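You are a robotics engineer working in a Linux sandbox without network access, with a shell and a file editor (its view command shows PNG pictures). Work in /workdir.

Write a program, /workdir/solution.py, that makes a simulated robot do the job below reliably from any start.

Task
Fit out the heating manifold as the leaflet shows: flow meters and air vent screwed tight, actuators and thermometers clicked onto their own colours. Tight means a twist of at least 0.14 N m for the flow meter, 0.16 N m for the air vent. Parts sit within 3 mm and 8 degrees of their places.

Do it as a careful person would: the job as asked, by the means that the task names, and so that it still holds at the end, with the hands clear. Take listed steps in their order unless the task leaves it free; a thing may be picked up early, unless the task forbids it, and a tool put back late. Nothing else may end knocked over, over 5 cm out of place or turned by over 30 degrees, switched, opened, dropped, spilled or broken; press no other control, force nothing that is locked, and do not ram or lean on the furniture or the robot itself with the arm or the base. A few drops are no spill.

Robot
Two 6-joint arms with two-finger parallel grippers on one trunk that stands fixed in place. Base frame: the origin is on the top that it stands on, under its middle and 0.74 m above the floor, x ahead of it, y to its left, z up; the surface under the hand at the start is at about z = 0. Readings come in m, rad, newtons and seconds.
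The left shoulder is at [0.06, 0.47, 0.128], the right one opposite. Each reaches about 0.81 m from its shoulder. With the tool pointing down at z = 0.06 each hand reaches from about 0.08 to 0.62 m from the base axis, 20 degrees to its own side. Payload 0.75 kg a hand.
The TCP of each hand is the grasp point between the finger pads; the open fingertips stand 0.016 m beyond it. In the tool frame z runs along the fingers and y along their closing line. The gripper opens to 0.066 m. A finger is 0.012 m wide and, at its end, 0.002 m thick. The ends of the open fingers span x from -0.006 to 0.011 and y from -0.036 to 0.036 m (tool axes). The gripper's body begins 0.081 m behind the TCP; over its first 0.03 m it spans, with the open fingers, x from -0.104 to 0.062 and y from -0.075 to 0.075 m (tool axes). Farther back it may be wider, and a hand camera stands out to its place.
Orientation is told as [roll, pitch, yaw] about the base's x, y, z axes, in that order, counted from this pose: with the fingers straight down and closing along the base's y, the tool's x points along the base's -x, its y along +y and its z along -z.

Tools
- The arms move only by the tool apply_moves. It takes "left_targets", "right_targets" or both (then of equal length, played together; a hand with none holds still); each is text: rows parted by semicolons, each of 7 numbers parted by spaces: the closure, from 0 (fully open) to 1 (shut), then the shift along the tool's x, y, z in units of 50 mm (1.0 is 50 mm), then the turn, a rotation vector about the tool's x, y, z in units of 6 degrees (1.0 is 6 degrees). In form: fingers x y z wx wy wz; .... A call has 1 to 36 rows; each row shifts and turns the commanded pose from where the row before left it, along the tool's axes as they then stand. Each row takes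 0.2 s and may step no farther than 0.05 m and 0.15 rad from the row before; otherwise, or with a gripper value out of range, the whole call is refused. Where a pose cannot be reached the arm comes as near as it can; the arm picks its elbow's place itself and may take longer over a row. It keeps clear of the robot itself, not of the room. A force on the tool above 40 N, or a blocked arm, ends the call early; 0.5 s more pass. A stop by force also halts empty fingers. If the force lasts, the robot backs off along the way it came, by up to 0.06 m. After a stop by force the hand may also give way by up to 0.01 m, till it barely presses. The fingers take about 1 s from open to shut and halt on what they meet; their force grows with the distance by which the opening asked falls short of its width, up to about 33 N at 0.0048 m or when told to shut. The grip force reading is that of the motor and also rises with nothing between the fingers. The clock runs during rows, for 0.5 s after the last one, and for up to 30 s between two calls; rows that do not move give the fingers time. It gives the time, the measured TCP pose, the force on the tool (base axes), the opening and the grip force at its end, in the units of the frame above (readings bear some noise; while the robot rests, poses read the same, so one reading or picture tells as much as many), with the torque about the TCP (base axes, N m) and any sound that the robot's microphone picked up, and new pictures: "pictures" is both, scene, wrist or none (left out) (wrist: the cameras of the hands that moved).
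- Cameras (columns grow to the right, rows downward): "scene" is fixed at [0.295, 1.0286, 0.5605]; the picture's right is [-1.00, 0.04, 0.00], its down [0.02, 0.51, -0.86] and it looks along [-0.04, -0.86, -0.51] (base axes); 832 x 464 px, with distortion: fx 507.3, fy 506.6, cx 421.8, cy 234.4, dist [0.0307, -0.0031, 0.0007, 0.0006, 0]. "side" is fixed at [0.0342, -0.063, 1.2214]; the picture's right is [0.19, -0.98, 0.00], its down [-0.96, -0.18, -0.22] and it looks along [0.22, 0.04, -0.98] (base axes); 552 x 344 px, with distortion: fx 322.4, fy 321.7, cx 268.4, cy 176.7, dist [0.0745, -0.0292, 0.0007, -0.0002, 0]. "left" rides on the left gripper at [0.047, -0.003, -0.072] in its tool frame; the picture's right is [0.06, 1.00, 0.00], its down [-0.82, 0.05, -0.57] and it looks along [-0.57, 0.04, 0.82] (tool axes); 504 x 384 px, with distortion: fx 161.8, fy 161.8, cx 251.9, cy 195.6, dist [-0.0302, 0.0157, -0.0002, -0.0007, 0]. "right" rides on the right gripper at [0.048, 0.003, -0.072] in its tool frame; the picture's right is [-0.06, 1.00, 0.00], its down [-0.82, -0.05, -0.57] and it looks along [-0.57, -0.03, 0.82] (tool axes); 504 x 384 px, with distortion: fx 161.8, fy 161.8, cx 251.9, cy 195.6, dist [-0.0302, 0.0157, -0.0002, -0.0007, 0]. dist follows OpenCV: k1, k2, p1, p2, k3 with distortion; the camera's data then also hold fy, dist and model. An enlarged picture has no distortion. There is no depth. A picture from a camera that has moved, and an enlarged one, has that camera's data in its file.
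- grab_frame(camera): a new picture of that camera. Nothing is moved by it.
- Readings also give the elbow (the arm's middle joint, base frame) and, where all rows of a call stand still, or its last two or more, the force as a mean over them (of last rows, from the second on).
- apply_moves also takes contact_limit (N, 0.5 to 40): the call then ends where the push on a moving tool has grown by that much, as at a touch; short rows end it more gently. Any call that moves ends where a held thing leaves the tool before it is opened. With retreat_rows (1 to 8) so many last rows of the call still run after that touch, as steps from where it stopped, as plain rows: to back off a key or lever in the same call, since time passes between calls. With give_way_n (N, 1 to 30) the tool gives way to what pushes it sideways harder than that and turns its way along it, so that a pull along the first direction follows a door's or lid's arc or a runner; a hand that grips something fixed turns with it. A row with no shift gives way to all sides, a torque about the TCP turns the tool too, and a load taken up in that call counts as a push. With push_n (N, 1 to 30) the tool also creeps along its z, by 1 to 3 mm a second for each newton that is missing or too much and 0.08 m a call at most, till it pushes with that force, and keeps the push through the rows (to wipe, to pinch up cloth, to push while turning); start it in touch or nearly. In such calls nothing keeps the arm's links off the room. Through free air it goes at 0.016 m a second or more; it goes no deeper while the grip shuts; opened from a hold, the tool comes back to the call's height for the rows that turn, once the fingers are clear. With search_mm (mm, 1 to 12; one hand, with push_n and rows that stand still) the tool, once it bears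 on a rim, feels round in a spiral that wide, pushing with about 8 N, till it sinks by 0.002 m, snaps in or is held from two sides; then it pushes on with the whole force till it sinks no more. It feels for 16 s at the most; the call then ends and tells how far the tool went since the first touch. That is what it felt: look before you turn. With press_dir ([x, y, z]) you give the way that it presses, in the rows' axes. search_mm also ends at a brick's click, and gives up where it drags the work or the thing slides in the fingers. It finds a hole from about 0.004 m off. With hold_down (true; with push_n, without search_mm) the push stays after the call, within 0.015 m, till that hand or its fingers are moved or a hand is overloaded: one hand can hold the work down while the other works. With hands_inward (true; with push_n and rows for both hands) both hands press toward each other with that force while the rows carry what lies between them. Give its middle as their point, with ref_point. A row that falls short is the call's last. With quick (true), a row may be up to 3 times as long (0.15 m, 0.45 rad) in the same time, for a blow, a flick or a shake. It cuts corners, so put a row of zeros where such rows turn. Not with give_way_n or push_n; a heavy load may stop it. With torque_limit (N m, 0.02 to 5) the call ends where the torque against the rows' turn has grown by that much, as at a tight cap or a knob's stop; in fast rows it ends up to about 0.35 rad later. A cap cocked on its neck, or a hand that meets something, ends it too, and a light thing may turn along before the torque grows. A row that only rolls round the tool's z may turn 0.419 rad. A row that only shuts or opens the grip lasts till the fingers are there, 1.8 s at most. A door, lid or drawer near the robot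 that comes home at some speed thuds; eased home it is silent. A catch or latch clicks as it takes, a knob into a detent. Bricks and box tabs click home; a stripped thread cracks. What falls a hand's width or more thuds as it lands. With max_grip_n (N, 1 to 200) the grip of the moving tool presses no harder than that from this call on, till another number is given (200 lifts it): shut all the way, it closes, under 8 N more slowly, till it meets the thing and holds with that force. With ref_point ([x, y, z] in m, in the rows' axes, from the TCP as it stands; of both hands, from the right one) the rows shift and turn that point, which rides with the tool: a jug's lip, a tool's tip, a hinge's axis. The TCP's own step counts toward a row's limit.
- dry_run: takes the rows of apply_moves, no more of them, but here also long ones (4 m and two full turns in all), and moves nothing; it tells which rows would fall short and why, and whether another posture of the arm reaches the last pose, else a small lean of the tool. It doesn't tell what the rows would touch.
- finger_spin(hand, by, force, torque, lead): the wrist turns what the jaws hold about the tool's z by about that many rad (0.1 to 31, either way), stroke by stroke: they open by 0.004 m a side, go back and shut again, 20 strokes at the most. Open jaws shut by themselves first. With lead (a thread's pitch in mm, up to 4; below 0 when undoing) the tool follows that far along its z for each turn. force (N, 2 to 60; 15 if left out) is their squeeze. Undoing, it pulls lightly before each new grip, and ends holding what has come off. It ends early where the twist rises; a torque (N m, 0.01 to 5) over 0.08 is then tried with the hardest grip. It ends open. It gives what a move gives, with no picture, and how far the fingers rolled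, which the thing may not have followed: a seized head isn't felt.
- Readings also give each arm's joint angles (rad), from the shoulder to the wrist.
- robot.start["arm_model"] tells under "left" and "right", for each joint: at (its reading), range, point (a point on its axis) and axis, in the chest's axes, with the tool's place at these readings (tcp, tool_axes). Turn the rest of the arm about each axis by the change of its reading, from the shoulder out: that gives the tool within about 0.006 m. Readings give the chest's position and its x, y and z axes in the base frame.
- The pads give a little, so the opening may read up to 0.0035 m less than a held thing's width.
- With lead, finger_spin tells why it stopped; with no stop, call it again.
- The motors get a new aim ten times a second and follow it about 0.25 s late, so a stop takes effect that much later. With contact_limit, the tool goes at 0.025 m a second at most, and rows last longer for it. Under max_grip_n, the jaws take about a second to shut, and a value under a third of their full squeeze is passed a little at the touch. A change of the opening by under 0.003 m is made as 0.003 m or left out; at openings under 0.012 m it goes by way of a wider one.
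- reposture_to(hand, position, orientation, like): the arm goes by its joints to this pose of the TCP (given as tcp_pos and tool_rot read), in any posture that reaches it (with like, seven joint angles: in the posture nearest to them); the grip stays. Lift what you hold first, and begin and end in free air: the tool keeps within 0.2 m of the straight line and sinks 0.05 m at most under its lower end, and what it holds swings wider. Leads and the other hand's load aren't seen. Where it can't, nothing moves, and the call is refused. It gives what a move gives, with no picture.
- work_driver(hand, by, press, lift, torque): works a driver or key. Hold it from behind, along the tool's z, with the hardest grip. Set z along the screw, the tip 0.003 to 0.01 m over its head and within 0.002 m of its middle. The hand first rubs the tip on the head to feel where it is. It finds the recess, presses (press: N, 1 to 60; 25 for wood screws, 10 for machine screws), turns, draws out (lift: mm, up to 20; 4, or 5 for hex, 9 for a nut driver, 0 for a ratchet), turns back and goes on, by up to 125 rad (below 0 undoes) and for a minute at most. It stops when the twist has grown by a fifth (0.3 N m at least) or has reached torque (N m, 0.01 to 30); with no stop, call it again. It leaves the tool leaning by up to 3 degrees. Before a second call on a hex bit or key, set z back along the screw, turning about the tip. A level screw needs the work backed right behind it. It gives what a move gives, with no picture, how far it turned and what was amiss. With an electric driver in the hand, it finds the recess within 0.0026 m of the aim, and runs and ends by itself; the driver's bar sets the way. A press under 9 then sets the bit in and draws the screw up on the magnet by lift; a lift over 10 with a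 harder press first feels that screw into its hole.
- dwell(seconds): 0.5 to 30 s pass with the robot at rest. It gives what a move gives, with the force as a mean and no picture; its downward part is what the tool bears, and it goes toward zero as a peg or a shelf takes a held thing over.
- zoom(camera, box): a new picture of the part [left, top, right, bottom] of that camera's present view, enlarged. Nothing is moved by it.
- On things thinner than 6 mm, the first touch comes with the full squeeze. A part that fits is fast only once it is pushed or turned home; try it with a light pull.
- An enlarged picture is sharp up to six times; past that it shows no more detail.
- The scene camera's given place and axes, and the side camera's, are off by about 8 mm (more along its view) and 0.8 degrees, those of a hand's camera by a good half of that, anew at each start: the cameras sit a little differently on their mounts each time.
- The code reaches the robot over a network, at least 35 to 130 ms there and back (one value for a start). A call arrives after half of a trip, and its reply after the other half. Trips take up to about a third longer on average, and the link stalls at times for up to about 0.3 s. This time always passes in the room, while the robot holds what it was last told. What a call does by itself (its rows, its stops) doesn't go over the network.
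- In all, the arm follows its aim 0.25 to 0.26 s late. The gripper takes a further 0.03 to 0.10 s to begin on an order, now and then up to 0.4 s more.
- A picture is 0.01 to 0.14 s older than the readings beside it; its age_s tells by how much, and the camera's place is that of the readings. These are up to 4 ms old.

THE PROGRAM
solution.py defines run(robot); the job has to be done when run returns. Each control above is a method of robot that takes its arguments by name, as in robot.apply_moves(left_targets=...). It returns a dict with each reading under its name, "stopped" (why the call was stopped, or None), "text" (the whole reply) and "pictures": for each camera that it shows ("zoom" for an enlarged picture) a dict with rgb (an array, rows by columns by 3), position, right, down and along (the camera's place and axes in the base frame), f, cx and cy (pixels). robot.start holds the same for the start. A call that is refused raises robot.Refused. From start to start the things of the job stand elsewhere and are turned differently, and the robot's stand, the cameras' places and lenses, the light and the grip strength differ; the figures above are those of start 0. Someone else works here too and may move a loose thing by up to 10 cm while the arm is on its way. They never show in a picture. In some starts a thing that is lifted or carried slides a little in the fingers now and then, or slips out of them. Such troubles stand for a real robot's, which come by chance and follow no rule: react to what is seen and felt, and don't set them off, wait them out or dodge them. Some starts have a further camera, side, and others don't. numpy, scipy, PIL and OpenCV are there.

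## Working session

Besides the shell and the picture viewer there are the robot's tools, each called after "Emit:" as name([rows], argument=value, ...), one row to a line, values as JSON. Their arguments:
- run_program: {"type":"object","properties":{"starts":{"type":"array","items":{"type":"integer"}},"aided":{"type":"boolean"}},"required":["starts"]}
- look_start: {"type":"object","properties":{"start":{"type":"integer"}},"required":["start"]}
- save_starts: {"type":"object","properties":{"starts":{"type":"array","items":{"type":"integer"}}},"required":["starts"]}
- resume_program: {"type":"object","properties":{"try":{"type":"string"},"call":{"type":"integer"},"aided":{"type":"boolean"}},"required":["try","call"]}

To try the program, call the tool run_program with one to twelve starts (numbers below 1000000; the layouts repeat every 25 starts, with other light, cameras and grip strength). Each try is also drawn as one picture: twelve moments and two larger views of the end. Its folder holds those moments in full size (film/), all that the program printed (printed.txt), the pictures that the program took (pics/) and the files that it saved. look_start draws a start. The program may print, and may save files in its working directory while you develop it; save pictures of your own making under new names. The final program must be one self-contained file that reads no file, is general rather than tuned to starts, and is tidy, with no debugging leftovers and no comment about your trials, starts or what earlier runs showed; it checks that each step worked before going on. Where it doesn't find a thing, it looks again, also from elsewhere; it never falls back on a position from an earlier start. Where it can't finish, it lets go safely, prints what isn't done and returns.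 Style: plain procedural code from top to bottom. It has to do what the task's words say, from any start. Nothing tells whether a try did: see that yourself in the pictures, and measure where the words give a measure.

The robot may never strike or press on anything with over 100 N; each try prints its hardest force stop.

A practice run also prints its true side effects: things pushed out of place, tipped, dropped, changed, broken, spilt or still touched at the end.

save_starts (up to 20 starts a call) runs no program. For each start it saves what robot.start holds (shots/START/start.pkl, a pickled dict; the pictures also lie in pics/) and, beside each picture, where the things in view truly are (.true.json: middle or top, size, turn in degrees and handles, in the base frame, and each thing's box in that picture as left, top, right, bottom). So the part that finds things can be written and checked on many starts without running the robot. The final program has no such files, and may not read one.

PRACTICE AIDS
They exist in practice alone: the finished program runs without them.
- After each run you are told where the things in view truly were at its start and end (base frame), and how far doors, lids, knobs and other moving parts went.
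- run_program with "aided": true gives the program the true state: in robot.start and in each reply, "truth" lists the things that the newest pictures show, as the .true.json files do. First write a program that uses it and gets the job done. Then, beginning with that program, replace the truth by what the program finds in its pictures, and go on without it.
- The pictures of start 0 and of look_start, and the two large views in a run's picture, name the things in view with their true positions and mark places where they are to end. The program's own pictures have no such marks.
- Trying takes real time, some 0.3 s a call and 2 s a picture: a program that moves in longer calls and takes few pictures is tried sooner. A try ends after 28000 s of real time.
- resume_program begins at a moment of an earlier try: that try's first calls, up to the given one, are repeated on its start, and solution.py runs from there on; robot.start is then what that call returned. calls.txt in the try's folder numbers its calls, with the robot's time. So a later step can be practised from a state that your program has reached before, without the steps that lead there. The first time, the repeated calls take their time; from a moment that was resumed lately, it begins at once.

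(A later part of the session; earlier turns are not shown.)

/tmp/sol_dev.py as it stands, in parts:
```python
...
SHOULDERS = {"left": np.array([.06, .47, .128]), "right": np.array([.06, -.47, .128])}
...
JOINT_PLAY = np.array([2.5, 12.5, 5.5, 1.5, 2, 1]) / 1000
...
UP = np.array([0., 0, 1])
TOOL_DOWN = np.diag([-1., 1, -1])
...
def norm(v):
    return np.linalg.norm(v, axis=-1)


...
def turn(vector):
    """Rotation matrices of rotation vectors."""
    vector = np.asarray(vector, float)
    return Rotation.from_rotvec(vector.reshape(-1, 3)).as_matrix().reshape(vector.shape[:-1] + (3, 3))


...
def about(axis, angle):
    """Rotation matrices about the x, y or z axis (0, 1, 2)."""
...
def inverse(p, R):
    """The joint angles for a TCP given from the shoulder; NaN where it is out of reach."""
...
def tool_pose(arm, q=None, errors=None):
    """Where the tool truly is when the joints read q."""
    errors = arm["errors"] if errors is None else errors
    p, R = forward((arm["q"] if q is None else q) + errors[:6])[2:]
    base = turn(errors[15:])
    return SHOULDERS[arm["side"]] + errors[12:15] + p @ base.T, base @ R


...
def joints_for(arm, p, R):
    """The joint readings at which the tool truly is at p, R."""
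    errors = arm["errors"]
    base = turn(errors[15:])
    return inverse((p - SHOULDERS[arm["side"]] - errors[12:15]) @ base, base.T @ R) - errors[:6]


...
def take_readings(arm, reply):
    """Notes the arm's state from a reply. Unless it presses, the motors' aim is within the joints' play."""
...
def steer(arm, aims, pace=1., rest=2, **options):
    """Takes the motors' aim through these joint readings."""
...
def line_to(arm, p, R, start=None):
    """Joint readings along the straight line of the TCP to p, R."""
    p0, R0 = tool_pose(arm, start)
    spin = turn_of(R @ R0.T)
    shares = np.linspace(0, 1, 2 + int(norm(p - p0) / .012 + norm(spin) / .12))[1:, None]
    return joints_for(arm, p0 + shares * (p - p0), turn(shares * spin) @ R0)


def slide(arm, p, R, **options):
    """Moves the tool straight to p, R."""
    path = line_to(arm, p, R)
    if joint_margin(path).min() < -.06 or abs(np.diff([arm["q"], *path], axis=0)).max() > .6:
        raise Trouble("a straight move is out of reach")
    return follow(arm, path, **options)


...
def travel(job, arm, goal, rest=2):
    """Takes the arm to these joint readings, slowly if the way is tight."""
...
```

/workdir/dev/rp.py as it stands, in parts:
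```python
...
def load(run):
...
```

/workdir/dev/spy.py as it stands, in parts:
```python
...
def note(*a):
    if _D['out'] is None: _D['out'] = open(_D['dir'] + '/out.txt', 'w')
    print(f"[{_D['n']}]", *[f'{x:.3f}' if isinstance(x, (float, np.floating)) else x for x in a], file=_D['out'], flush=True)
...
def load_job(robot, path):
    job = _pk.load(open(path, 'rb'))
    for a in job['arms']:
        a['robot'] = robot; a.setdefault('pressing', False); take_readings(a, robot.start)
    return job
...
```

```bash
cd /workdir && X="zzz" ./lg 034_start31 96 112 200; cat > /tmp/q.py <<'EOF'
calls,views,view=load('034_start31')
import numpy as np
np.set_printoptions(precision=4,suppress=True,linewidth=200)
for n in range(113,135):
    c=calls[n-1] if True else None
    r=c[-1] if isinstance(c,(tuple,list)) else c
    try:
        print(n,np.array(r['left_joint angles']),np.array(r['left_tcp_pos']),r['left_contact_force'],r['left_moment'],r['left_finger_gap'])
    except Exception as e:
        print(n,type(c),[type(x) for x in c] if isinstance(c,(tuple,list)) else c.keys()); break
EOF
./rx /tmp/q.py 2>&1 | tail -24; grep -n "JOINT_PLAY\|JOINT_STIFF" src/a_head.py
```

```text
[98] ===== flow meter 0 t 252.000 
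[98] saved 98
[100] home 0.870 135 0.887 [0.82 -0.59 0.02 -0.88 0.06 0.57]
[100] inspect flow meter 0.705 324 [0.02 0.2 5.19] [-0.32 -0.08] 0.727
[101] settle [-0.14 1.65 -0.41]
[103] settle [1.08 -0.61 0.27]
[104] grip -0.4,-0.9,7.0 t0.4 Fz-2 23.400 26.900
[105] stroke 0.4,-0.1,5.8 t0.2 Fz-10 23.400 2.441 0.040
[108] settle [-1.59 0.43 -1.93]
[109] settle [0.26 -1.67 4.79]
[110] settle [0.12 0.52 -0.82]
[111] grip -0.8,0.6,3.8 t0.3 Fz0 23.400 27.400
[112] stroke -0.6,0.1,2.6 t0.4 Fz0 23.400 2.439 0.040
113 [ 1.073  0.782  0.     0.749  0.007  1.585 -2.44 ] [ 0.3252 -0.0222  0.112 ] [-2.2, 4.5, 0.5] [-0.14, -0.28, 0.04] 0.0234
114 [ 1.073  0.782  0.     0.749  0.005  1.585 -2.443] [ 0.3257 -0.022   0.1118] [2.2, -5.3, 2.9] [0.2, 0.18, 0.02] 0.0335
115 [1.073 0.782 0.    0.757 0.007 1.578 2.681] [ 0.3252 -0.0213  0.1089] [0.7, -2.0, 0.9] [0.04, -0.04, 0.04] 0.0335
116 [1.072 0.778 0.    0.756 0.014 1.58  2.688] [ 0.325  -0.0211  0.1108] [2.0, -2.7, -5.4] [-0.1, -0.15, 0.01] 0.0335
117 [1.072 0.777 0.    0.745 0.009 1.578 2.688] [ 0.327  -0.0234  0.1158] [9.6, -17.0, 1.5] [0.24, 0.19, -0.02] 0.0335
118 [1.072 0.777 0.    0.768 0.014 1.578 2.677] [ 0.3241 -0.0195  0.1086] [-2.1, 3.8, -2.8] [-0.22, -0.22, 0.05] 0.0335
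119 [1.072 0.777 0.    0.73  0.012 1.592 2.676] [ 0.3267 -0.0236  0.1206] [-9.9, 15.7, -3.9] [-0.28, -0.06, 0.0] 0.0335
120 [1.073 0.777 0.    0.731 0.014 1.59  2.676] [ 0.3252 -0.0245  0.1198] [6.6, -12.4, 10.5] [0.33, 0.14, 0.0] 0.0231
121 [ 1.072  0.778  0.     0.731  0.009  1.593 -2.436] [ 0.3269 -0.0226  0.1188] [0.5, -0.4, 3.4] [0.34, 0.19, 0.01] 0.0234
122 [ 1.072  0.778  0.     0.724  0.009  1.592 -2.443] [ 0.3275 -0.0237  0.1203] [-8.6, 16.5, -3.8] [-0.19, -0.16, 0.03] 0.0333
123 [1.072 0.78  0.    0.724 0.009 1.588 2.693] [ 0.328  -0.0242  0.1195] [1.7, -4.9, 3.1] [0.18, 0.06, 0.04] 0.0333
124 [1.072 0.778 0.    0.764 0.014 1.567 2.698] [ 0.3257 -0.0223  0.1085] [10.4, -20.4, 3.4] [0.33, 0.07, -0.02] 0.0333
125 [1.072 0.777 0.    0.742 0.012 1.588 2.698] [ 0.3257 -0.0219  0.1162] [-0.7, 1.5, -5.3] [-0.29, -0.03, 0.01] 0.0333
126 [1.072 0.778 0.    0.775 0.01  1.56  2.69 ] [ 0.3259 -0.0215  0.1054] [8.8, -16.2, 2.0] [0.22, 0.21, 0.0] 0.0333
127 [1.072 0.777 0.    0.737 0.014 1.59  2.69 ] [ 0.3259 -0.0226  0.1178] [10.2, -19.8, 1.8] [0.29, 0.06, 0.0] 0.0333
128 [1.072 0.773 0.    0.744 0.016 1.583 2.69 ] [ 0.3254 -0.0229  0.1174] [11.3, -20.0, 1.9] [0.32, 0.07, -0.02] 0.0234
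129 [ 1.07   0.77   0.     0.749  0.012  1.587 -1.344] [ 0.3262 -0.0211  0.1183] [3.1, -4.7, 1.8] [-0.25, -0.04, -0.19] 0.0229
130 [ 1.068  0.77   0.     0.749  0.014  1.587 -1.401] [ 0.3265 -0.0209  0.1183] [0.0, -0.9, -0.3] [0.05, -0.09, 0.21] 0.0229
131 [ 1.068  0.77   0.     0.749  0.01   1.585 -1.504] [ 0.3274 -0.0207  0.1181] [1.2, -2.8, -0.7] [0.21, 0.11, 0.17] 0.0234
132 [ 1.065  0.77   0.     0.749  0.012  1.585 -1.602] [ 0.3284 -0.0202  0.118 ] [1.4, -2.7, 0.3] [0.27, 0.04, 0.25] 0.0234
133 [ 1.065  0.773  0.     0.742  0.01   1.588 -1.712] [ 0.3296 -0.0203  0.1183] [-2.6, 7.5, -0.7] [0.1, 0.12, 0.1] 0.0226
134 [ 1.063  0.773  0.     0.742  0.009  1.583 -1.822] [ 0.3309 -0.0204  0.1183] [-0.2, 1.4, -0.9] [0.14, 0.14, 0.0] 0.0224
19:JOINT_PLAY = np.array([2.5, 12.5, 5.5, 1.5, 2, 1]) / 1000
20:JOINT_STIFFNESS = np.array([75, 350, 270, 55, 100, 40])
```

```bash
cd /workdir && cat > /tmp/q.py <<'EOF'
calls,views,view=load('034_start31')
import numpy as np
np.set_printoptions(precision=4,suppress=True,linewidth=200)
print([type(x) for x in calls[1]], calls[1][0], list(calls[1][1].keys()))
def pose(r,s):
    return np.array(r[s+'_tcp_pos']), Rotation.from_euler("xyz", r[s+"_tool_rot"]).as_matrix() @ TOOL_DOWN
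p=R=None
for n,c in enumerate(calls):
    r=c[-1]
    if p is None and 'left_tcp_pos' in r: p,R=pose(r,'left')
    if c[0]=='apply_moves' and 'left_targets' in c[1]:
        for row in c[1]['left_targets'].split(';'):
            v=np.array(row.split(),float)
            p=p+R@v[1:4]*.05; R=R@turn(v[4:]*np.radians(6))
        if r['stopped']: p,R=pose(r,'left')
        if 99<=n<=128:
            aim=inverse(p-SHOULDERS['left'],R); pp,RR=pose(r,'left'); q=inverse(pp-SHOULDERS['left'],RR)
            print(n,'q',q[:5],'aim-q',(aim-q)[:5]*1000, len(c[1]['left_targets'].split(';')), r['text'].count('short'))
EOF
./rx /tmp/q.py 2>&1 | tail -32
```

```text
[<class 'str'>, <class 'dict'>, <class 'dict'>] apply_moves ['right_targets']
99 q [-1.0702  0.7989  0.4866 -0.0116  1.781 ] aim-q [ -1.1276 -22.2307  52.5701  -2.2823 -26.4973] 33 0
101 q [-1.07    0.7835  0.7229 -0.0117  1.6111] aim-q [ -1.7456 -13.1918  44.2787  -2.5597 -29.2696] 7 0
102 q [-1.0701  0.7849  0.7424 -0.0109  1.5984] aim-q [ -1.6964 -14.6625  24.747   -3.3495 -16.5796] 7 0
103 q [-1.0706  0.7735  0.749  -0.0105  1.5776] aim-q [ -2.8738 -29.8191  16.581   -4.2034  -8.9756] 2 0
104 q [-1.0732  0.7736  0.747  -0.0106  1.5817] aim-q [ -0.2781 -29.9525  18.5552  -4.1659 -13.045 ] 1 0
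105 q [-1.0723  0.777   0.7448 -0.008   1.5843] aim-q [ -1.1279 -33.2861  20.801   -6.7394 -15.6567] 13 0
106 q [-1.0727  0.7781  0.7418 -0.0087  1.5806] aim-q [ -0.7577 -34.4511  23.804   -5.9863 -11.9165] 1 0
107 q [-1.0733  0.7778  0.7391 -0.0101  1.583 ] aim-q [ -0.1998 -34.111   26.488   -4.6357 -14.279 ] 13 0
108 q [-1.0724  0.7755  0.7567 -0.0142  1.5796] aim-q [  3.1325 -14.147   15.3958  -4.3178  -5.9992] 2 0
109 q [-1.0719  0.7762  0.7331 -0.0127  1.5896] aim-q [  3.0801  -7.1712  16.7997  -0.3306 -10.8181] 2 0
110 q [-1.0725  0.7788  0.7469 -0.0073  1.5849] aim-q [  2.8597  -7.1342  24.9763  -5.0404 -14.2734] 2 0
111 q [-1.0725  0.7791  0.7477 -0.0105  1.5865] aim-q [  2.8828  -7.4188  24.2003  -1.8248 -15.8826] 1 0
112 q [-1.0737  0.7831  0.7443 -0.008   1.5865] aim-q [  4.1312 -11.3874  27.5474  -4.3243 -15.813 ] 13 0
113 q [-1.0738  0.7849  0.7416 -0.0051  1.5886] aim-q [  4.205  -13.2124  30.2856  -7.2095 -17.9104] 1 0
114 q [-1.0736  0.7824  0.7559 -0.0061  1.5796] aim-q [  4.0215 -10.686   15.9882  -6.1673  -8.9387] 13 0
115 q [-1.0708  0.7793  0.7553 -0.0145  1.5818] aim-q [  3.8426 -33.7234  10.854   -4.1731 -10.8654] 2 0
116 q [-1.0721  0.777   0.7432 -0.0076  1.5784] aim-q [  1.2945 -31.5639  17.7115  -5.1594 -11.6599] 2 0
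117 q [-1.071   0.7755  0.7695 -0.0139  1.5778] aim-q [ 2.2066 -9.6903  8.5232 -5.5729 -5.0283] 2 0
118 q [-1.0713  0.7786  0.7244 -0.0117  1.5953] aim-q [  0.756   -8.5028  23.6191  -2.6514 -20.0135] 2 0
119 q [-1.0736  0.7788  0.7267 -0.014   1.5928] aim-q [  3.0489  -8.7013  21.2938  -0.3415 -17.5135] 1 0
120 q [-1.0712  0.7802  0.7272 -0.0087  1.5966] aim-q [  0.6567 -10.1258  20.7778  -5.6514 -21.307 ] 13 0
121 q [-1.0705  0.7791  0.7244 -0.0104  1.5928] aim-q [  0.0327  -9.027   23.539   -3.8952 -17.5687] 1 0
122 q [-1.0713  0.7802  0.7252 -0.0074  1.5887] aim-q [  0.7608 -10.1032  22.8002  -6.9425 -13.454 ] 13 0
123 q [-1.0715  0.7806  0.7606 -0.0123  1.5697] aim-q [  1.3767 -35.7476  24.1523  -6.253  -10.0934] 2 0
124 q [-1.0711  0.7777  0.7404 -0.0123  1.5906] aim-q [  1.4408 -36.0276  27.6893  -3.4162 -20.6356] 2 0
125 q [-1.0712  0.7794  0.7732 -0.0104  1.5607] aim-q [  0.7686 -24.2703  17.6852  -5.2635  -8.0382] 2 0
126 q [-1.0707  0.7783  0.7341 -0.0143  1.5928] aim-q [  0.5451 -35.7274  27.7276  -3.4253 -20.8495] 2 0
127 q [-1.0713  0.7749  0.7417 -0.0157  1.5859] aim-q [  1.0997 -32.3553  20.0938  -2.0642 -13.9098] 1 0
128 q [-1.0694  0.7705  0.7468 -0.0131  1.5874] aim-q [0. 0. 0. 0. 0.] 21 0
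```

```bash
cd /workdir && cat > /tmp/s.py <<'EOF'
import glob,re,numpy as np
tot=0;div=0
for d in sorted(glob.glob('runs/03[2-4]*')):
    L=open(d+'/out.txt').read().splitlines(); seq=[]
    for l in L+['x']:
        m=re.match(r'\[(\d+)\]\s+settle \[(.*)\]',l)
        if m: seq.append((int(m[1]),np.array(m[2].split(),float)))
        else:
            if seq:
                tot+=1
                n=[np.linalg.norm(s[1]) for s in seq]
                if len(seq)>=3 and n[-1]>2.5:
                    div+=1; print(d[5:],seq[0][0],[np.round(s[1],1).tolist() for s in seq][-3:],l[:60])
            seq=[]
print(tot,div)
EOF
python3 /tmp/s.py | cut -c1-170 | tail -40
```

```text
033_start8 397 [[0.8, 0.2, -2.5], [0.9, 0.2, -1.1], [-0.3, 0.6, -3.0]] [400]   above -0.3,0.6,42.2 t0.4 Fz-2
033_start8 421 [[-0.6, -0.5, 2.1], [1.0, 0.1, 5.6], [-0.5, -0.2, -6.1]] [426]   above -0.5,-0.2,39.1 t0.2 Fz1
033_start8 493 [[0.2, -0.6, -1.2], [0.9, 1.4, 2.6], [-1.2, -2.0, -3.4]] [497]   gripped 17.400 33.200 [ 1.71  0.61 27.43] [-0.11  0.
033_start8 515 [[-0.4, 0.1, -0.9], [0.8, -0.8, 1.2], [-0.1, -0.6, -2.8]] [519]   push 6 0 -1.7,-1.3,4.7 t0.5 Fz3
033_start8 779 [[1.4, -1.6, -0.4], [0.3, 0.4, -0.5], [0.2, -0.6, 2.5]] [781]   above 0.2,-0.6,18.6 t0.3 Fz4
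034_start27 160 [[-0.3, 0.8, 1.4], [0.5, -1.6, 1.8], [-0.4, 1.1, -3.6]] [166]   above -0.4,1.1,12.0 t0.4 Fz-2
034_start27 200 [[-0.1, -1.1, -3.8], [1.3, 0.6, 4.7], [-1.0, -1.4, -3.3]] [204]   grip -1.1,-1.0,-1.5 t0.2 Fz2 23.600 32.700
034_start27 261 [[-0.5, -0.6, -1.5], [-0.5, -0.7, -1.5], [1.6, -1.6, -1.1]] [265]   grip 0.2,-0.5,3.5 t0.5 Fz-2 23.200 32.900
034_start27 275 [[1.6, -0.1, 2.1], [-1.3, -0.5, -2.0], [0.5, 0.7, 2.4]] [278]   grip 1.3,-0.2,4.2 t0.2 Fz-0 23.200 32.900
034_start27 503 [[0.4, -0.3, -1.1], [0.2, 1.7, 2.7], [0.1, -1.2, -2.2]] [507]   gripped 17.400 32.700 [ 3.17  0.96 28.85] [-0.12 -0.
034_start29 194 [[0.0, 0.3, -2.4], [-1.2, 0.6, -1.7], [0.6, -1.2, 2.7]] [198]   grip 0.2,-1.3,6.1 t0.7 Fz0 23.400 33.000
034_start29 238 [[0.7, -0.1, -0.6], [0.4, 0.7, -0.4], [-0.6, 0.0, 3.5]] [241]   above -0.6,0.0,19.0 t0.1 Fz-2
034_start31 115 [[1.4, -1.5, 2.5], [-2.1, 2.9, -4.5], [1.0, -1.8, 7.3]] [119]   grip -0.5,-2.7,10.2 t0.6 Fz6 23.100 27.700
034_start31 123 [[-0.2, 0.2, 4.2], [-0.0, 0.7, -6.6], [0.0, -0.6, 5.8]] [127]   grip -0.5,-1.0,7.9 t0.4 Fz3 23.400 26.300
034_start31 439 [[-1.0, -0.0, 5.2], [-0.8, -0.3, 1.6], [-0.5, -0.2, -7.0]] [442]   above -0.5,-0.2,38.2 t0.3 Fz2
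034_start31 473 [[-0.2, -1.5, -2.8], [-0.1, 1.6, 3.0], [1.2, 0.5, -2.3]] [479]   grip 0.9,0.0,1.5 t0.5 Fz4 29.900 26.900
034_start31 626 [[-1.4, 0.2, -1.4], [0.8, -0.1, 1.9], [-1.4, -0.4, -2.1]] [632]   above -1.4,-0.4,12.5 t0.4 Fz-1
034_start31 748 [[0.2, -2.1, 0.0], [-0.4, -1.7, 2.3], [-0.9, 2.1, -2.3]] [752]   gripped 37.200 26.800 [-20.94   1.9    5.01] [0.99 0
034_start31 772 [[0.2, 0.9, -0.3], [-1.3, 0.4, 2.1], [0.2, -0.4, -2.6]] [775]   above 0.2,-0.4,12.0 t0.6 Fz0
034_start32 91 [[1.8, -1.4, -0.6], [0.7, 1.9, -0.5], [-0.4, -0.9, -4.3]] [95]   gripped 23.600 33.500 [21.4   0.91 17.72] [-0.86 -0. 
034_start32 100 [[0.9, -0.3, 0.8], [1.1, 0.4, 4.1], [-0.4, -0.5, -4.8]] [103]   above -0.4,-0.5,10.7 t0.7 Fz1
034_start32 179 [[0.8, 1.0, 0.6], [-0.3, 0.3, -2.7], [0.4, -1.1, 3.7]] [183]   grip 0.5,-2.0,6.5 t0.4 Fz0 23.200 33.000
034_start32 416 [[0.2, 0.6, -1.0], [0.8, -0.5, -0.2], [0.3, 0.1, 3.4]] [418]   above 0.3,0.1,48.6 t0.2 Fz-6
034_start32 518 [[2.7, 0.4, -0.5], [-1.4, -0.4, -0.1], [-0.6, 0.8, -2.4]] [521]   push 6 0 -1.1,1.8,3.2 t0.4 Fz6
034_start32 533 [[0.6, -0.9, -1.1], [1.7, -0.9, 2.8], [-2.3, 1.4, -3.4]] [537]   gripped 17.400 33.300 [ 1.8  -1.72 27.78] [-0.11 -0.
034_start32 607 [[-0.3, -1.6, -3.8], [1.5, 0.8, 0.8], [-1.4, -1.2, -5.2]] [611]   gripped 17.600 33.300 [ 9.33 -1.86 24.15] [-0.5   0.
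034_start33 391 [[2.4, 0.3, -0.6], [-0.5, -0.9, -3.3], [-0.4, 0.2, -2.6]] [393]   above -0.4,0.2,42.6 t0.3 Fz2
034_start33 532 [[0.6, 0.8, 0.4], [-0.9, 0.3, 2.7], [-0.1, -0.6, -2.5]] [534]   above -0.1,-0.6,13.8 t0.4 Fz3
034_start34 517 [[-0.8, -0.6, -4.0], [0.2, -0.5, -3.1], [-0.1, 0.0, 3.3]] [519]   above -0.1,0.0,19.6 t0.1 Fz-0
034_start35 199 [[1.0, -0.2, 2.5], [1.0, -0.2, 2.5], [1.0, -0.2, 2.5]] [203]   gripped 23.500 29.100 [18.58  0.52 23.  ] [-0.87 -0.
034_start35 436 [[-1.4, -1.2, -2.2], [1.0, 1.0, 0.6], [-0.6, -1.1, -3.2]] [443]   grip -1.1,-0.8,0.8 t0.3 Fz3 29.700 28.800
034_start36 224 [[0.5, -0.7, 2.5], [-1.8, 1.3, -3.4], [2.1, -1.6, 4.4]] [230]   grip 0.3,-2.2,10.3 t0.5 Fz-1 23.500 32.500
034_start36 380 [[2.0, 1.5, 1.1], [-0.3, -0.6, -0.2], [-0.5, -0.4, -2.5]] [382]   above -0.5,-0.4,42.7 t0.2 Fz3
034_start36 449 [[0.1, -1.4, -5.3], [-0.3, 0.2, 4.1], [0.2, 0.7, 3.5]] [456]   grip -0.7,0.2,3.9 t0.1 Fz1 29.900 33.000
034_start36 491 [[-2.9, 1.2, 0.6], [-0.7, 0.8, -0.8], [0.2, 0.4, -6.4]] [494]   above 0.2,0.4,9.9 t0.0 Fz-1
034_start36 596 [[1.1, 0.9, 2.1], [0.7, -1.2, 2.4], [0.1, 0.5, 2.6]] [600]   above 0.1,0.5,18.9 t0.3 Fz2
034_start37 91 [[-0.1, 2.4, -3.6], [-1.0, 0.4, -1.7], [-0.1, -0.6, 3.6]] [93]   above -0.1,-0.6,19.1 t0.5 Fz1
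034_start37 187 [[1.8, -0.5, 6.7], [0.1, -0.8, -2.0], [-0.8, 2.1, -1.8]] [191]   gripped 23.500 32.900 [22.38 -2.14  6.42] [-0.99 -0.
034_start37 482 [[-0.2, -0.5, -0.4], [0.6, 1.7, 5.6], [0.1, -0.1, -2.9]] [485]   above 0.1,-0.1,13.4 t0.2 Fz-2
1800 84
```

```bash
cd /workdir && cat dev/x6.py | head -40; cat dev/build.py | head -40; sed -n 1,50p src/a_head.py
```

```text
def run(robot):
    job = load_job(robot, '/workdir/runs/030_start6/job_791.pkl')
    job['racks'] = []
    for p in job['parts']:
        if 'port' in p: p.setdefault('crooked', False)
    steps = steps_of(job)
    back_off(job, job['arms'][1])
    for rack in RACKS: find_rack(job, *rack)
    check_port(job, *steps[16])
    for k in (16, 17, 18):
        try: do_step(job, *steps[k])
        except Trouble as t: note('FAILED', t)
    finish(job)
"""build.py [final | experiment file]: joins src/*.py into solution.py"""
import sys, glob
text=''.join(open(f).read() for f in sorted(glob.glob('/workdir/src/*.py')))
if sys.argv[1:]==['final']:
    text=''.join(l for l in text.splitlines(True) if '#dbg' not in l).rstrip()+'\n'
else:
    for f in sys.argv[1:]: text+='\n'+open(f).read()
    text+=open('/workdir/dev/spy.py').read()
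open('/workdir/solution.py','w').write(text)
"""Fits out the heating manifold as its leaflet shows.

Each arm first calibrates itself on the manifold's ports with its hand camera. The loose parts are found by their
colours and measured by fitting their outlines. Every part is then picked, measured in the fingers, set on its
place, screwed tight or clicked home, and checked. Lengths are in metres unless a table says millimetres.
"""
import cv2
import numpy as np
from scipy.ndimage import grey_dilation
from scipy.optimize import least_squares, linear_sum_assignment
from scipy.spatial.transform import Rotation

# ---------------------------------------------------------------- the robot

SHOULDERS = {"left": np.array([.06, .47, .128]), "right": np.array([.06, -.47, .128])}
UPPER_ARM, UPPER_BEND, FOREARM, HAND_LENGTH = .30585, .19595, .3, .1997
JOINT_LOW = np.array([-2.3, -1.7, .15, -2.4, .25, -2.95])
JOINT_HIGH = np.array([2.3, 1.2, 2.95, 2.4, 2.14, 2.95])
JOINT_PLAY = np.array([2.5, 12.5, 5.5, 1.5, 2, 1]) / 1000
JOINT_STIFFNESS = np.array([75, 350, 270, 55, 100, 40])
LEFT_SIGNS = np.array([-1, 1, 1, -1, 1, -1])
PARKED = np.array([0, -.5, 1.65, 0, 1.9, 0])
FULL_GAP = .066
FINGERTIP, HAND_CAMERA = np.array([0, 0, .0155]), np.array([.047, 0, -.072])
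# Expected errors: joint readings (6), camera place and turn on the hand (3 + 3), arm base place and turn (3 + 3).
ERROR_SPREAD = np.array([30, 15, 15, 60, 40, 70, 5, 5, 7, 8, 8, 8, 2, 2, 2, 7, 7, 1]) / 1000
# Cross-sections of a finger in tool axes, mm: z, x from, x to, inner and outer y counted from the opening.
FINGER = np.array([[15.5, -2.5, 8, 0, 1.5], [0, -9.5, 10.5, 1.5, 9], [-35, -25.5, 18, 5, 24], [-52, -33, 27, 7, 26.5],
                   [-72, -26, 21, 8, 26]]) / 1000
# Balls round the gripper's body and its two camera stalks in tool axes, mm: x, y, z, radius.
HAND_BALLS = np.array([[x, y, -95, 22] for x in (-14, 8) for y in (-56, -28, 0, 28, 56)]
                      + [[50, 0, -83, 16], [30, 0, -100, 17], [-50, 0, -115, 20], [0, 0, -140, 42], [0, 0, -190, 42]]
                      + [[-85, y, z, 21] for y in (-12, 12) for z in (-102, -120)]) / 1000

# ---------------------------------------------------------------- the things

ACTUATOR_COLOURS = ("blue", "green", "yellow", "orange")
PORT_LEVEL = .092


def actuator_profile(colour):
    return [(15.8, 0, "white"), (19.55, 0, "white"), (19.55, 36.9, colour), (19.55, 45, "white"), (19.55, 47.8, "white"),
            (15.4, 51.9, "white"), (11.6, 51.9, colour), (11.6, 54.7, colour), (0, 54.7, ""), (0, 30, "grey"), (15.8, 30, "grey")]


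def thermometer_profile(colour):
    return [(0, 0, "steel"), (3.3, 0, "steel"), (4.25, 1.45, "steel"), (4.25, 14.1, colour), (17.5, 14.1, colour),
            (18.35, 14.95, colour), (18.35, 27.1, colour), (16.7, 28.3, colour), (15.5, 28.3, "white"), (0, 28.3, "")]
```

```bash
cd /workdir && cat > dev/x7.py <<'EOF'
def run(robot):
    job = load_job(robot, '/workdir/runs/034_start31/job_98.pkl')
    arm = job['arms'][0]
    take_readings(arm, robot.start); arm['closure'] = .5
    p0, R0 = tool_pose(arm)
    slide(arm, p0 + UP * .07, R0, pace=.3)
    rng = np.random.default_rng(1)
    spots = [(p0 + UP * .06, R0)]
    R1 = about(2, -.9) @ about(1, -.5) @ TOOL_DOWN
    spots.append((np.array([.33, .05, .19]), R1))
    spots.append((np.array([.3, .35, .10]), TOOL_DOWN))
    for p0, R0 in spots:
        travel(job, arm, joints_for(arm, p0, R0))
        for mode in ((.5, 1, 0), (.5, 1, 3), (.5, 1, 6), (.5, 3, 0)):
            out = []
            for k in range(14):
                p = p0 + rng.normal(0, .002, 3)
                path = line_to(arm, p, R0)
                if mode[2]:
                    start = arm['q']; legs = path[-1] - start
                    leads = np.clip(legs / .0015, -1, 1) * JOINT_PLAY
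                    aims = np.linspace(arm['aim'], path[-1] + leads, mode[2] + 1)[1:]
                    steer(arm, aims, rest=mode[1])
                    dragged = ((arm["q"] - start) * np.sign(legs) > .002)
                    arm["aim"] = np.where(dragged, arm["q"] + leads, arm["aim"])
                else:
                    slide(arm, p, R0, pace=mode[0], rest=mode[1])
                out.append(tool_pose(arm)[0] - p)
            out = np.array(out) * 1000
            note('MODE', mode, np.sqrt((out ** 2).mean(0)), np.round(out[:, 2], 1))
EOF
python3 dev/build.py dev/x7.py; grep -n "def load_job" -A12 dev/spy.py
```

```text
21:def load_job(robot, path):
22-    job = _pk.load(open(path, 'rb'))
23-    for a in job['arms']:
24-        a['robot'] = robot; a.setdefault('pressing', False); take_readings(a, robot.start)
25-    return job
26-class Spy:
27-    def __init__(s, robot):
28-        s.r = robot; s.start = robot.start; s.Refused = robot.Refused; s.f = open('calls.pkl', 'wb'); _pk.dump(('start', {}, robot.start), s.f); s.f.flush()
29-    def __getattr__(s, name):
30-        def call(**k):
31-            r = getattr(s.r, name)(**k); _D['n'] += 1; _D['truth'] = r.get('truth', _D.get('truth'))
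32-            d = dict(r, pictures={c: dict(p, rgb=cv2.imencode('.png', p['rgb'], [16, 1])[1]) for c, p in r.get('pictures', {}).items()})
33-            _pk.dump((name, k, d), s.f); s.f.flush()
```

Emit:
resume_program(try="034_start31", call=114)

```text
start 31: the program crashed; ended at 285 s after 0 calls; force stops 0; side effects: none; picture: runs/035_start31/film.png
truly, at the start (base frame, m): locking collar middle [0.58, 0.292, 0.007], turned -27.0 degrees; locking collar middle [0.144, 0.094, 0.007], turned 155.0 degrees; locking collar middle [0.437, -0.101, 0.007], turned 55.0 degrees; locking collar middle [0.385, 0.309, 0.007], turned -166.0 degrees; valve insert middle [0.182, -0.423, 0.016], turned -73.0 degrees; valve insert middle [0.145, -0.213, 0.016], turned -12.0 degrees; valve insert middle [0.414, -0.433, 0.016], turned -152.0 degrees; valve insert middle [0.079, -0.166, 0.016], turned -34.0 degrees; yellow actuator middle [0.102, -0.327, 0.02], turned 111.0 degrees; blue actuator middle [0.44, -0.517, 0.02], turned -57.0 degrees; green actuator middle [0.392, -0.368, 0.02], turned 102.0 degrees; orange actuator middle [0.132, -0.622, 0.02], turned 68.0 degrees; flow meter middle [0.532, 0.186, 0.011], turned 12.0 degrees; flow meter middle [0.106, 0.268, 0.011], turned 135.0 degrees; flow meter middle [0.432, 0.176, 0.011], turned 67.0 degrees; flow meter middle [0.279, 0.412, 0.011], turned 109.0 degrees
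truly, at the end (base frame, m): locking collar middle [0.58, 0.292, 0.007], turned -27.0 degrees; locking collar middle [0.144, 0.094, 0.007], turned 155.0 degrees; locking collar middle [0.437, -0.101, 0.007], turned 55.0 degrees; locking collar middle [0.385, 0.309, 0.007], turned -166.0 degrees; valve insert middle [0.182, -0.423, 0.016], turned -73.0 degrees; valve insert middle [0.145, -0.213, 0.016], turned -12.0 degrees; valve insert middle [0.414, -0.433, 0.016], turned -152.0 degrees; valve insert middle [0.079, -0.166, 0.016], turned -34.0 degrees; yellow actuator middle [0.102, -0.327, 0.02], turned 111.0 degrees; blue actuator middle [0.44, -0.517, 0.02], turned -57.0 degrees; green actuator middle [0.392, -0.368, 0.02], turned 102.0 degrees; orange actuator middle [0.132, -0.622, 0.02], turned 68.0 degrees; flow meter middle [0.532, 0.186, 0.011], turned 12.0 degrees; flow meter middle [0.106, 0.268, 0.011], turned 135.0 degrees; flow meter middle [0.33, -0.015, 0.116], turned -148.0 degrees; flow meter middle [0.279, 0.412, 0.011], turned 109.0 degrees
Traceback (most recent call last):
  File "solution.py", line 2015, in run
    try: _run(Spy(robot) if type(robot).__name__ != 'Replay' else robot)
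         ~~~~^^^^^^^^^^^^^^^^^^^^^^^^^^^^^^^^^^^^^^^^^^^^^^^^^^^^^^^^^^^
  File "solution.py", line 1951, in run
    slide(arm, p0 + UP * .07, R0, pace=.3)
    ~~~~~^^^^^^^^^^^^^^^^^^^^^^^^^^^^^^^^^
  File "solution.py", line 507, in slide
    raise Trouble("a straight move is out of reach")
<run_path>.Trouble: a straight move is out of reach
```

```bash
cd /workdir && sed -i 's/slide(arm, p0 + UP \* .07, R0, pace=.3)/arm["closure"] = .3; slide(arm, p0 + UP * .015, R0, pace=.3)/; s/spots = \[(p0 + UP \* .06, R0)\]/spots = [(p0 + UP * .015, R0)]/; s/        travel(job, arm, joints_for(arm, p0, R0))/        if p0 is not spots[0][0]: travel(job, arm, joints_for(arm, p0, R0))/' dev/x7.py && python3 dev/build.py dev/x7.py
```

```text
(no output)
```

Emit:
resume_program(try="034_start31", call=114)

```text
start 31: the program ran to its end; ended at 543 s after 171 calls; force stops 0; side effects: none; picture: runs/036_start31/film.png
truly, at the start (base frame, m): locking collar middle [0.58, 0.292, 0.007], turned -27.0 degrees; locking collar middle [0.144, 0.094, 0.007], turned 155.0 degrees; locking collar middle [0.437, -0.101, 0.007], turned 55.0 degrees; locking collar middle [0.385, 0.309, 0.007], turned -166.0 degrees; valve insert middle [0.182, -0.423, 0.016], turned -73.0 degrees; valve insert middle [0.145, -0.213, 0.016], turned -12.0 degrees; valve insert middle [0.414, -0.433, 0.016], turned -152.0 degrees; valve insert middle [0.079, -0.166, 0.016], turned -34.0 degrees; yellow actuator middle [0.102, -0.327, 0.02], turned 111.0 degrees; blue actuator middle [0.44, -0.517, 0.02], turned -57.0 degrees; green actuator middle [0.392, -0.368, 0.02], turned 102.0 degrees; orange actuator middle [0.132, -0.622, 0.02], turned 68.0 degrees; flow meter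 middle [0.532, 0.186, 0.011], turned 12.0 degrees; flow meter middle [0.106, 0.268, 0.011], turned 135.0 degrees; flow meter middle [0.432, 0.176, 0.011], turned 67.0 degrees; flow meter middle [0.279, 0.412, 0.011], turned 109.0 degrees
truly, at the end (base frame, m): locking collar middle [0.58, 0.292, 0.007], turned -27.0 degrees; locking collar middle [0.144, 0.094, 0.007], turned 155.0 degrees; locking collar middle [0.437, -0.101, 0.007], turned 55.0 degrees; locking collar middle [0.385, 0.309, 0.007], turned -166.0 degrees; valve insert middle [0.182, -0.423, 0.016], turned -73.0 degrees; valve insert middle [0.145, -0.213, 0.016], turned -12.0 degrees; valve insert middle [0.414, -0.433, 0.016], turned -152.0 degrees; valve insert middle [0.079, -0.166, 0.016], turned -34.0 degrees; yellow actuator middle [0.102, -0.327, 0.02], turned 111.0 degrees; blue actuator middle [0.44, -0.517, 0.02], turned -57.0 degrees; green actuator middle [0.392, -0.368, 0.02], turned 102.0 degrees; orange actuator middle [0.132, -0.622, 0.02], turned 68.0 degrees; flow meter middle [0.532, 0.186, 0.011], turned 12.0 degrees; flow meter middle [0.106, 0.268, 0.011], turned 135.0 degrees; flow meter middle [0.33, -0.015, 0.116], turned -148.0 degrees; flow meter middle [0.279, 0.412, 0.011], turned 109.0 degrees
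```

```bash
cd /workdir && grep MODE runs/036_start31/out.txt | sed -E 's/  +/ /g' | cut -c1-200; tail -3 runs/036_start31/out.txt | cut -c1-200
```

```text
[15] MODE (0.5, 1, 0) [0.67 1.32 3.4 ] [-3. -0.6 4.2 -0.2 -2.7 0.6 -1.6 5.7 -0.4 -6.2 4.4 -3.4 3.5 -3.4]
[29] MODE (0.5, 1, 3) [0.7 0.75 3.14] [ 6.2 -5.9 1.5 -0.9 3. -1.4 -2. -0.6 3.4 0.4 3. -4.9 0.8 -1. ]
[43] MODE (0.5, 1, 6) [0.68 0.99 4.32] [-3.3 9.9 -8.2 -0.5 3.2 -0.4 -3.4 2.3 2.2 -3.7 0.1 2.7 2.9 -4.9]
[57] MODE (0.5, 3, 0) [0.67 0.62 2.49] [ 2.5 1.6 1.1 -4.9 2. -1.4 0.5 -0. 3.3 1.5 -5. 0.9 0.9 -2.5]
[72] MODE (0.5, 1, 0) [0.71 0.67 1.25] [ 1.1 -0.3 0.7 -1.3 2. -1.5 1.3 -2. 1.4 0.1 -0.6 -0.5 1.1 -1.5]
[86] MODE (0.5, 1, 3) [0.77 0.96 1.8 ] [ 2.5 -0.3 -1.6 1.2 0.9 -1.2 1.1 -2.7 2.5 1.7 2.5 -2.8 -0.4 0.1]
[100] MODE (0.5, 1, 6) [0.85 0.64 1.14] [-0.9 1.4 0.6 -0.8 1.1 -0.7 0.4 -1.2 0.7 0.5 -2.2 2. 0.5 -0.8]
[114] MODE (0.5, 3, 0) [0.62 0.68 1.4 ] [-0. -0.2 -0.4 2.5 -2.2 1.6 1.4 -2.9 1. -0.2 0.3 1.1 -0.6 -0.7]
[129] MODE (0.5, 1, 0) [0.79 0.64 2.22] [-3.4 2.6 -1.3 -1.3 2.5 -1.2 -0.5 2.8 -3.1 1.8 -2.3 2.8 -1.9 1.2]
[143] MODE (0.5, 1, 3) [0.91 0.95 2.33] [-1.9 0.5 1.7 -2.5 2.6 -1.9 2.4 -2.9 2.7 -2.3 -0.5 4. -0.8 -3. ]
[157] MODE (0.5, 1, 6) [0.82 0.7 2.66] [ 2.5 -3. 3.1 -3.2 -0.8 3.3 -3. 3.6 -2.7 2. -1.3 2.4 -0.5 -3.4]
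[171] MODE (0.5, 3, 0) [0.84 0.7 2.41] [ 3.1 -3.2 2.8 -2.9 3.3 -2.3 2.1 -1.5 -1.1 2.5 -1.9 2.6 -2. -0.6]
[157] MODE (0.5, 1, 6) [0.82 0.7  2.66] [ 2.5 -3.   3.1 -3.2 -0.8  3.3 -3.   3.6 -2.7  2.  -1.3  2.4 -0.5 -3.4]
[171] MODE (0.5, 3, 0) [0.84 0.7  2.41] [ 3.1 -3.2  2.8 -2.9  3.3 -2.3  2.1 -1.5 -1.1  2.5 -1.9  2.6 -2.  -0.6]
[171] real s 168.636 cpu 1.557
```

```bash
cd /workdir && cat > /tmp/q.py <<'EOF'
calls,views,view=load('036_start31')
import numpy as np
np.set_printoptions(precision=1,suppress=True,linewidth=200)
def pose(r,s):
    return np.array(r[s+'_tcp_pos']), Rotation.from_euler("xyz", r[s+"_tool_rot"]).as_matrix() @ TOOL_DOWN
for n,c in enumerate(calls):
    r=c[-1]
    if c[0]=='apply_moves' and (2<=n<=15 or 30<=n<=37 or 116<=n<=129):
        p,R=pose(calls[n-1][-1],'left'); q0=inverse(p-SHOULDERS['left'],R)
        for row in c[1]['left_targets'].split(';'):
            v=np.array(row.split(),float)
            p=p+R@v[1:4]*.05; R=R@turn(v[4:]*np.radians(6))
        aim=inverse(p-SHOULDERS['left'],R); pp,RR=pose(r,'left'); q=inverse(pp-SHOULDERS['left'],RR)
        print(n,'aimstep',(aim-q0)[[0,1,2,4]]*1000,'moved',(q-q0)[[0,1,2,4]]*1000,'left',(aim-q)[[0,1,2,4]]*1000)
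EOF
./rx /tmp/q.py 2>&1 | tail -40
```

```text
Traceback (most recent call last):
  File "<string>", line 5, in <module>
    exec(compile(open(sys.argv[0]).read(),sys.argv[0],'exec'))
    ~~~~^^^^^^^^^^^^^^^^^^^^^^^^^^^^^^^^^^^^^^^^^^^^^^^^^^^^^^
  File "/tmp/q.py", line 1, in <module>
    calls,views,view=load('036_start31')
                     ~~~~^^^^^^^^^^^^^^^
  File "<string>", line 16, in load
  File "<string>", line 9, in stream
FileNotFoundError: [Errno 2] No such file or directory: '/workdir/runs/036_start31/views.pkl'
```

```bash
cd /workdir && sed -i "1s/.*/import pickle\nf=open('\/workdir\/runs\/036_start31\/calls.pkl','rb'); calls=[]\nwhile True:\n    try: calls.append(pickle.load(f))\n    except EOFError: break/" /tmp/q.py && ./rx /tmp/q.py 2>&1 | tail -40
```

```text
2 aimstep [  5.1 -42.1  16.4  -1. ] moved [  2.1  -3.2 -10.2  13.4] left [  3.  -38.9  26.6 -14.4]
3 aimstep [ -9.8 -25.5  36.3 -24.4] moved [ -3.8 -30.7  47.7 -29.2] left [ -5.9   5.1 -11.4   4.8]
4 aimstep [  4.9  39.  -38.4  18.3] moved [  0.4  10.1 -34.3  17. ] left [ 4.5 28.9 -4.1  1.3]
5 aimstep [  2.7  15.6 -15.9   8.4] moved [  1.4  15.6 -15.1   5. ] left [ 1.3  0.1 -0.8  3.4]
6 aimstep [ -7.9 -30.3  27.  -12. ] moved [-0.1  0.6 14.1 -0.8] left [ -7.8 -30.9  12.9 -11.2]
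7 aimstep [  6.8  16.1 -22.3   0.7] moved [  2.6  -0.6 -11.3  -6.4] left [  4.2  16.7 -10.9   7.1]
8 aimstep [-10.6 -20.4  18.3   6.6] moved [ -6.4 -13.3  30.1  -3.8] left [ -4.2  -7.1 -11.8  10.4]
9 aimstep [ 10.1  -4.6 -14.6   2.4] moved [  3.5  -3.7 -24.3   7.9] left [ 6.5 -0.9  9.7 -5.5]
10 aimstep [-16.6  44.5  -9.    3.9] moved [-12.4  22.5 -13.1   5.8] left [-4.3 22.1  4.1 -1.9]
11 aimstep [ 16.7 -37.3  29.7 -11.2] moved [14.  -3.1 22.4 -8.9] left [  2.7 -34.2   7.3  -2.2]
12 aimstep [  3.2  48.7 -71.9  30. ] moved [  3.1   9.  -48.3  20.1] left [  0.2  39.7 -23.7   9.9]
13 aimstep [  3.  -31.6  31.   -9.4] moved [ 4.9  2.5 14.8  2.9] left [ -1.8 -34.1  16.2 -12.3]
14 aimstep [-18.8  21.2 -21.4  -2.8] moved [-17.7   0.5 -21.   -2.9] left [-1.1 20.7 -0.5  0. ]
15 aimstep [ 11.6 -22.   31.2  -7.5] moved [ 6.5 -0.1 29.  -9.7] left [  5.  -21.9   2.2   2.2]
30 aimstep [ 10.4 -45.6  41.8  -7.6] moved [  5.7 -15.8  33.2  -5.3] left [  4.7 -29.8   8.7  -2.3]
31 aimstep [ -8.5  -7.1 -16.3   7. ] moved [ -4.3  -9.6 -33.7  21.4] left [ -4.2   2.6  17.4 -14.4]
32 aimstep [  8.1  34.8  29.8 -20.1] moved [  1.5   9.9  46.2 -34.2] left [  6.6  24.9 -16.4  14.1]
33 aimstep [ -4.  -43.8  21.6 -12.2] moved [ -0.5 -14.8  15.7  -8.5] left [ -3.5 -29.1   5.9  -3.6]
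34 aimstep [ -2.9  34.3 -35.4  17.3] moved [  0.5   4.6 -26.3   9.6] left [-3.5 29.7 -9.1  7.7]
35 aimstep [ -1.7  18.5 -38.9  30.6] moved [ -1.7  16.3 -33.4  28.3] left [-0.   2.2 -5.5  2.4]
36 aimstep [  4.8 -40.8  36.4 -14.5] moved [-0.3 -4.1 15.2 -0.8] left [  5.1 -36.7  21.2 -13.7]
37 aimstep [ -2.2  31.5 -16.2 -12.5] moved [  0.6  -0.5   0.2 -17.1] left [ -2.7  32.  -16.4   4.6]
116 aimstep [ 15.9  43.6   5.9 -15.7] moved [ 16.8  30.5   7.3 -11.9] left [-0.9 13.1 -1.4 -3.8]
117 aimstep [-24.7 -39.7 -30.5  25.1] moved [-15.5 -26.4 -17.6  17.6] left [ -9.2 -13.2 -12.8   7.5]
118 aimstep [-5.4 27.  21.8  0. ] moved [-9.5  8.7  8.7  0.3] left [ 4.1 18.3 13.1 -0.3]
119 aimstep [ 19.5   6.  -14.4 -10.7] moved [12.7  8.6 -1.2 -5.9] left [  6.8  -2.6 -13.1  -4.7]
120 aimstep [  3.3 -39.5  14.5   9.3] moved [  2.1 -23.5   3.4   2.4] left [  1.2 -16.   11.1   7. ]
121 aimstep [-7.8 23.2  4.9  6.1] moved [0.2 3.5 7.3 5.3] left [-8.  19.7 -2.4  0.8]
122 aimstep [ -2.6  17.7 -33.4   3.7] moved [ -1.9  18.4 -24.1   8.3] left [-0.7 -0.7 -9.3 -4.6]
123 aimstep [ -0.  -38.4  32.1 -18.4] moved [ -3.  -20.8  18.   -8. ] left [  2.9 -17.6  14.1 -10.4]
124 aimstep [ 14.6  42.1 -15.8  -8.3] moved [  8.4  25.1  -1.  -14.1] left [  6.3  17.  -14.8   5.8]
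125 aimstep [-11.8 -40.6 -10.5  24.3] moved [ -0.1 -21.  -11.7  15.2] left [-11.7 -19.6   1.1   9.1]
126 aimstep [-12.3  41.1  -3.5  -3.7] moved [-12.9  23.5  -2.6  -0.2] left [ 0.6 17.5 -1.  -3.6]
127 aimstep [ 28.4 -35.   28.  -16.8] moved [ 20.  -18.1  14.8 -11.2] left [  8.4 -16.9  13.2  -5.6]
128 aimstep [-11.3  26.7   6.3  -2.7] moved [-4.1  7.8  7.6 -3.5] left [-7.2 18.8 -1.3  0.8]
129 aimstep [-10.2 -40.3 -20.6  22.2] moved [ -7.7 -22.9  -6.7  12.6] left [ -2.5 -17.4 -13.9   9.7]
```

```bash
cd /workdir && sed -n 1,60p src/b_geom.py | grep -n "def forward" -A22; cat > /tmp/q.py <<'EOF'
import pickle,glob,numpy as np
def pose(r,s):
    return np.array(r[s+'_tcp_pos']), Rotation.from_euler("xyz", r[s+"_tool_rot"]).as_matrix() @ TOOL_DOWN
rows=[]
for di,d in enumerate(sorted(glob.glob('/workdir/runs/03[34]_*'))):
    f=open(d+'/calls.pkl','rb'); calls=[]
    while True:
        try: c=pickle.load(f); c[2].pop('pictures',None); calls.append(c)
        except EOFError: break
    import re
    sett={int(m[1]) for m in re.finditer(r'\[(\d+)\]\s+settle',open(d+'/out.txt').read())}
    prev=None
    for n,c in enumerate(calls):
        if n not in sett: prev=None; continue
        s='left' if 'left_targets' in c[1] else 'right'; r=c[-1]
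        if s+'_tcp_pos' not in calls[n-1][-1] or r['stopped']: prev=None; continue
        p,R=pose(calls[n-1][-1],s); q0=inverse(p-SHOULDERS[s],R)
        for row in c[1][s+'_targets'].split(';'):
            v=np.array(row.split(),float)
            p=p+R@v[1:4]*.05; R=R@turn(v[4:]*np.radians(6))
        aim=inverse(p-SHOULDERS[s],R); pp,RR=pose(r,s); q=inverse(pp-SHOULDERS[s],RR)
        mv=q-q0
        if prev is not None: rows.append(np.r_[di,s=='left',q,prev,mv,aim-q])
        prev=mv
np.save('/tmp/play.npy',np.array(rows)); print(len(rows))
EOF
./rx /tmp/q.py 2>&1 | tail
```

```text
1172
```

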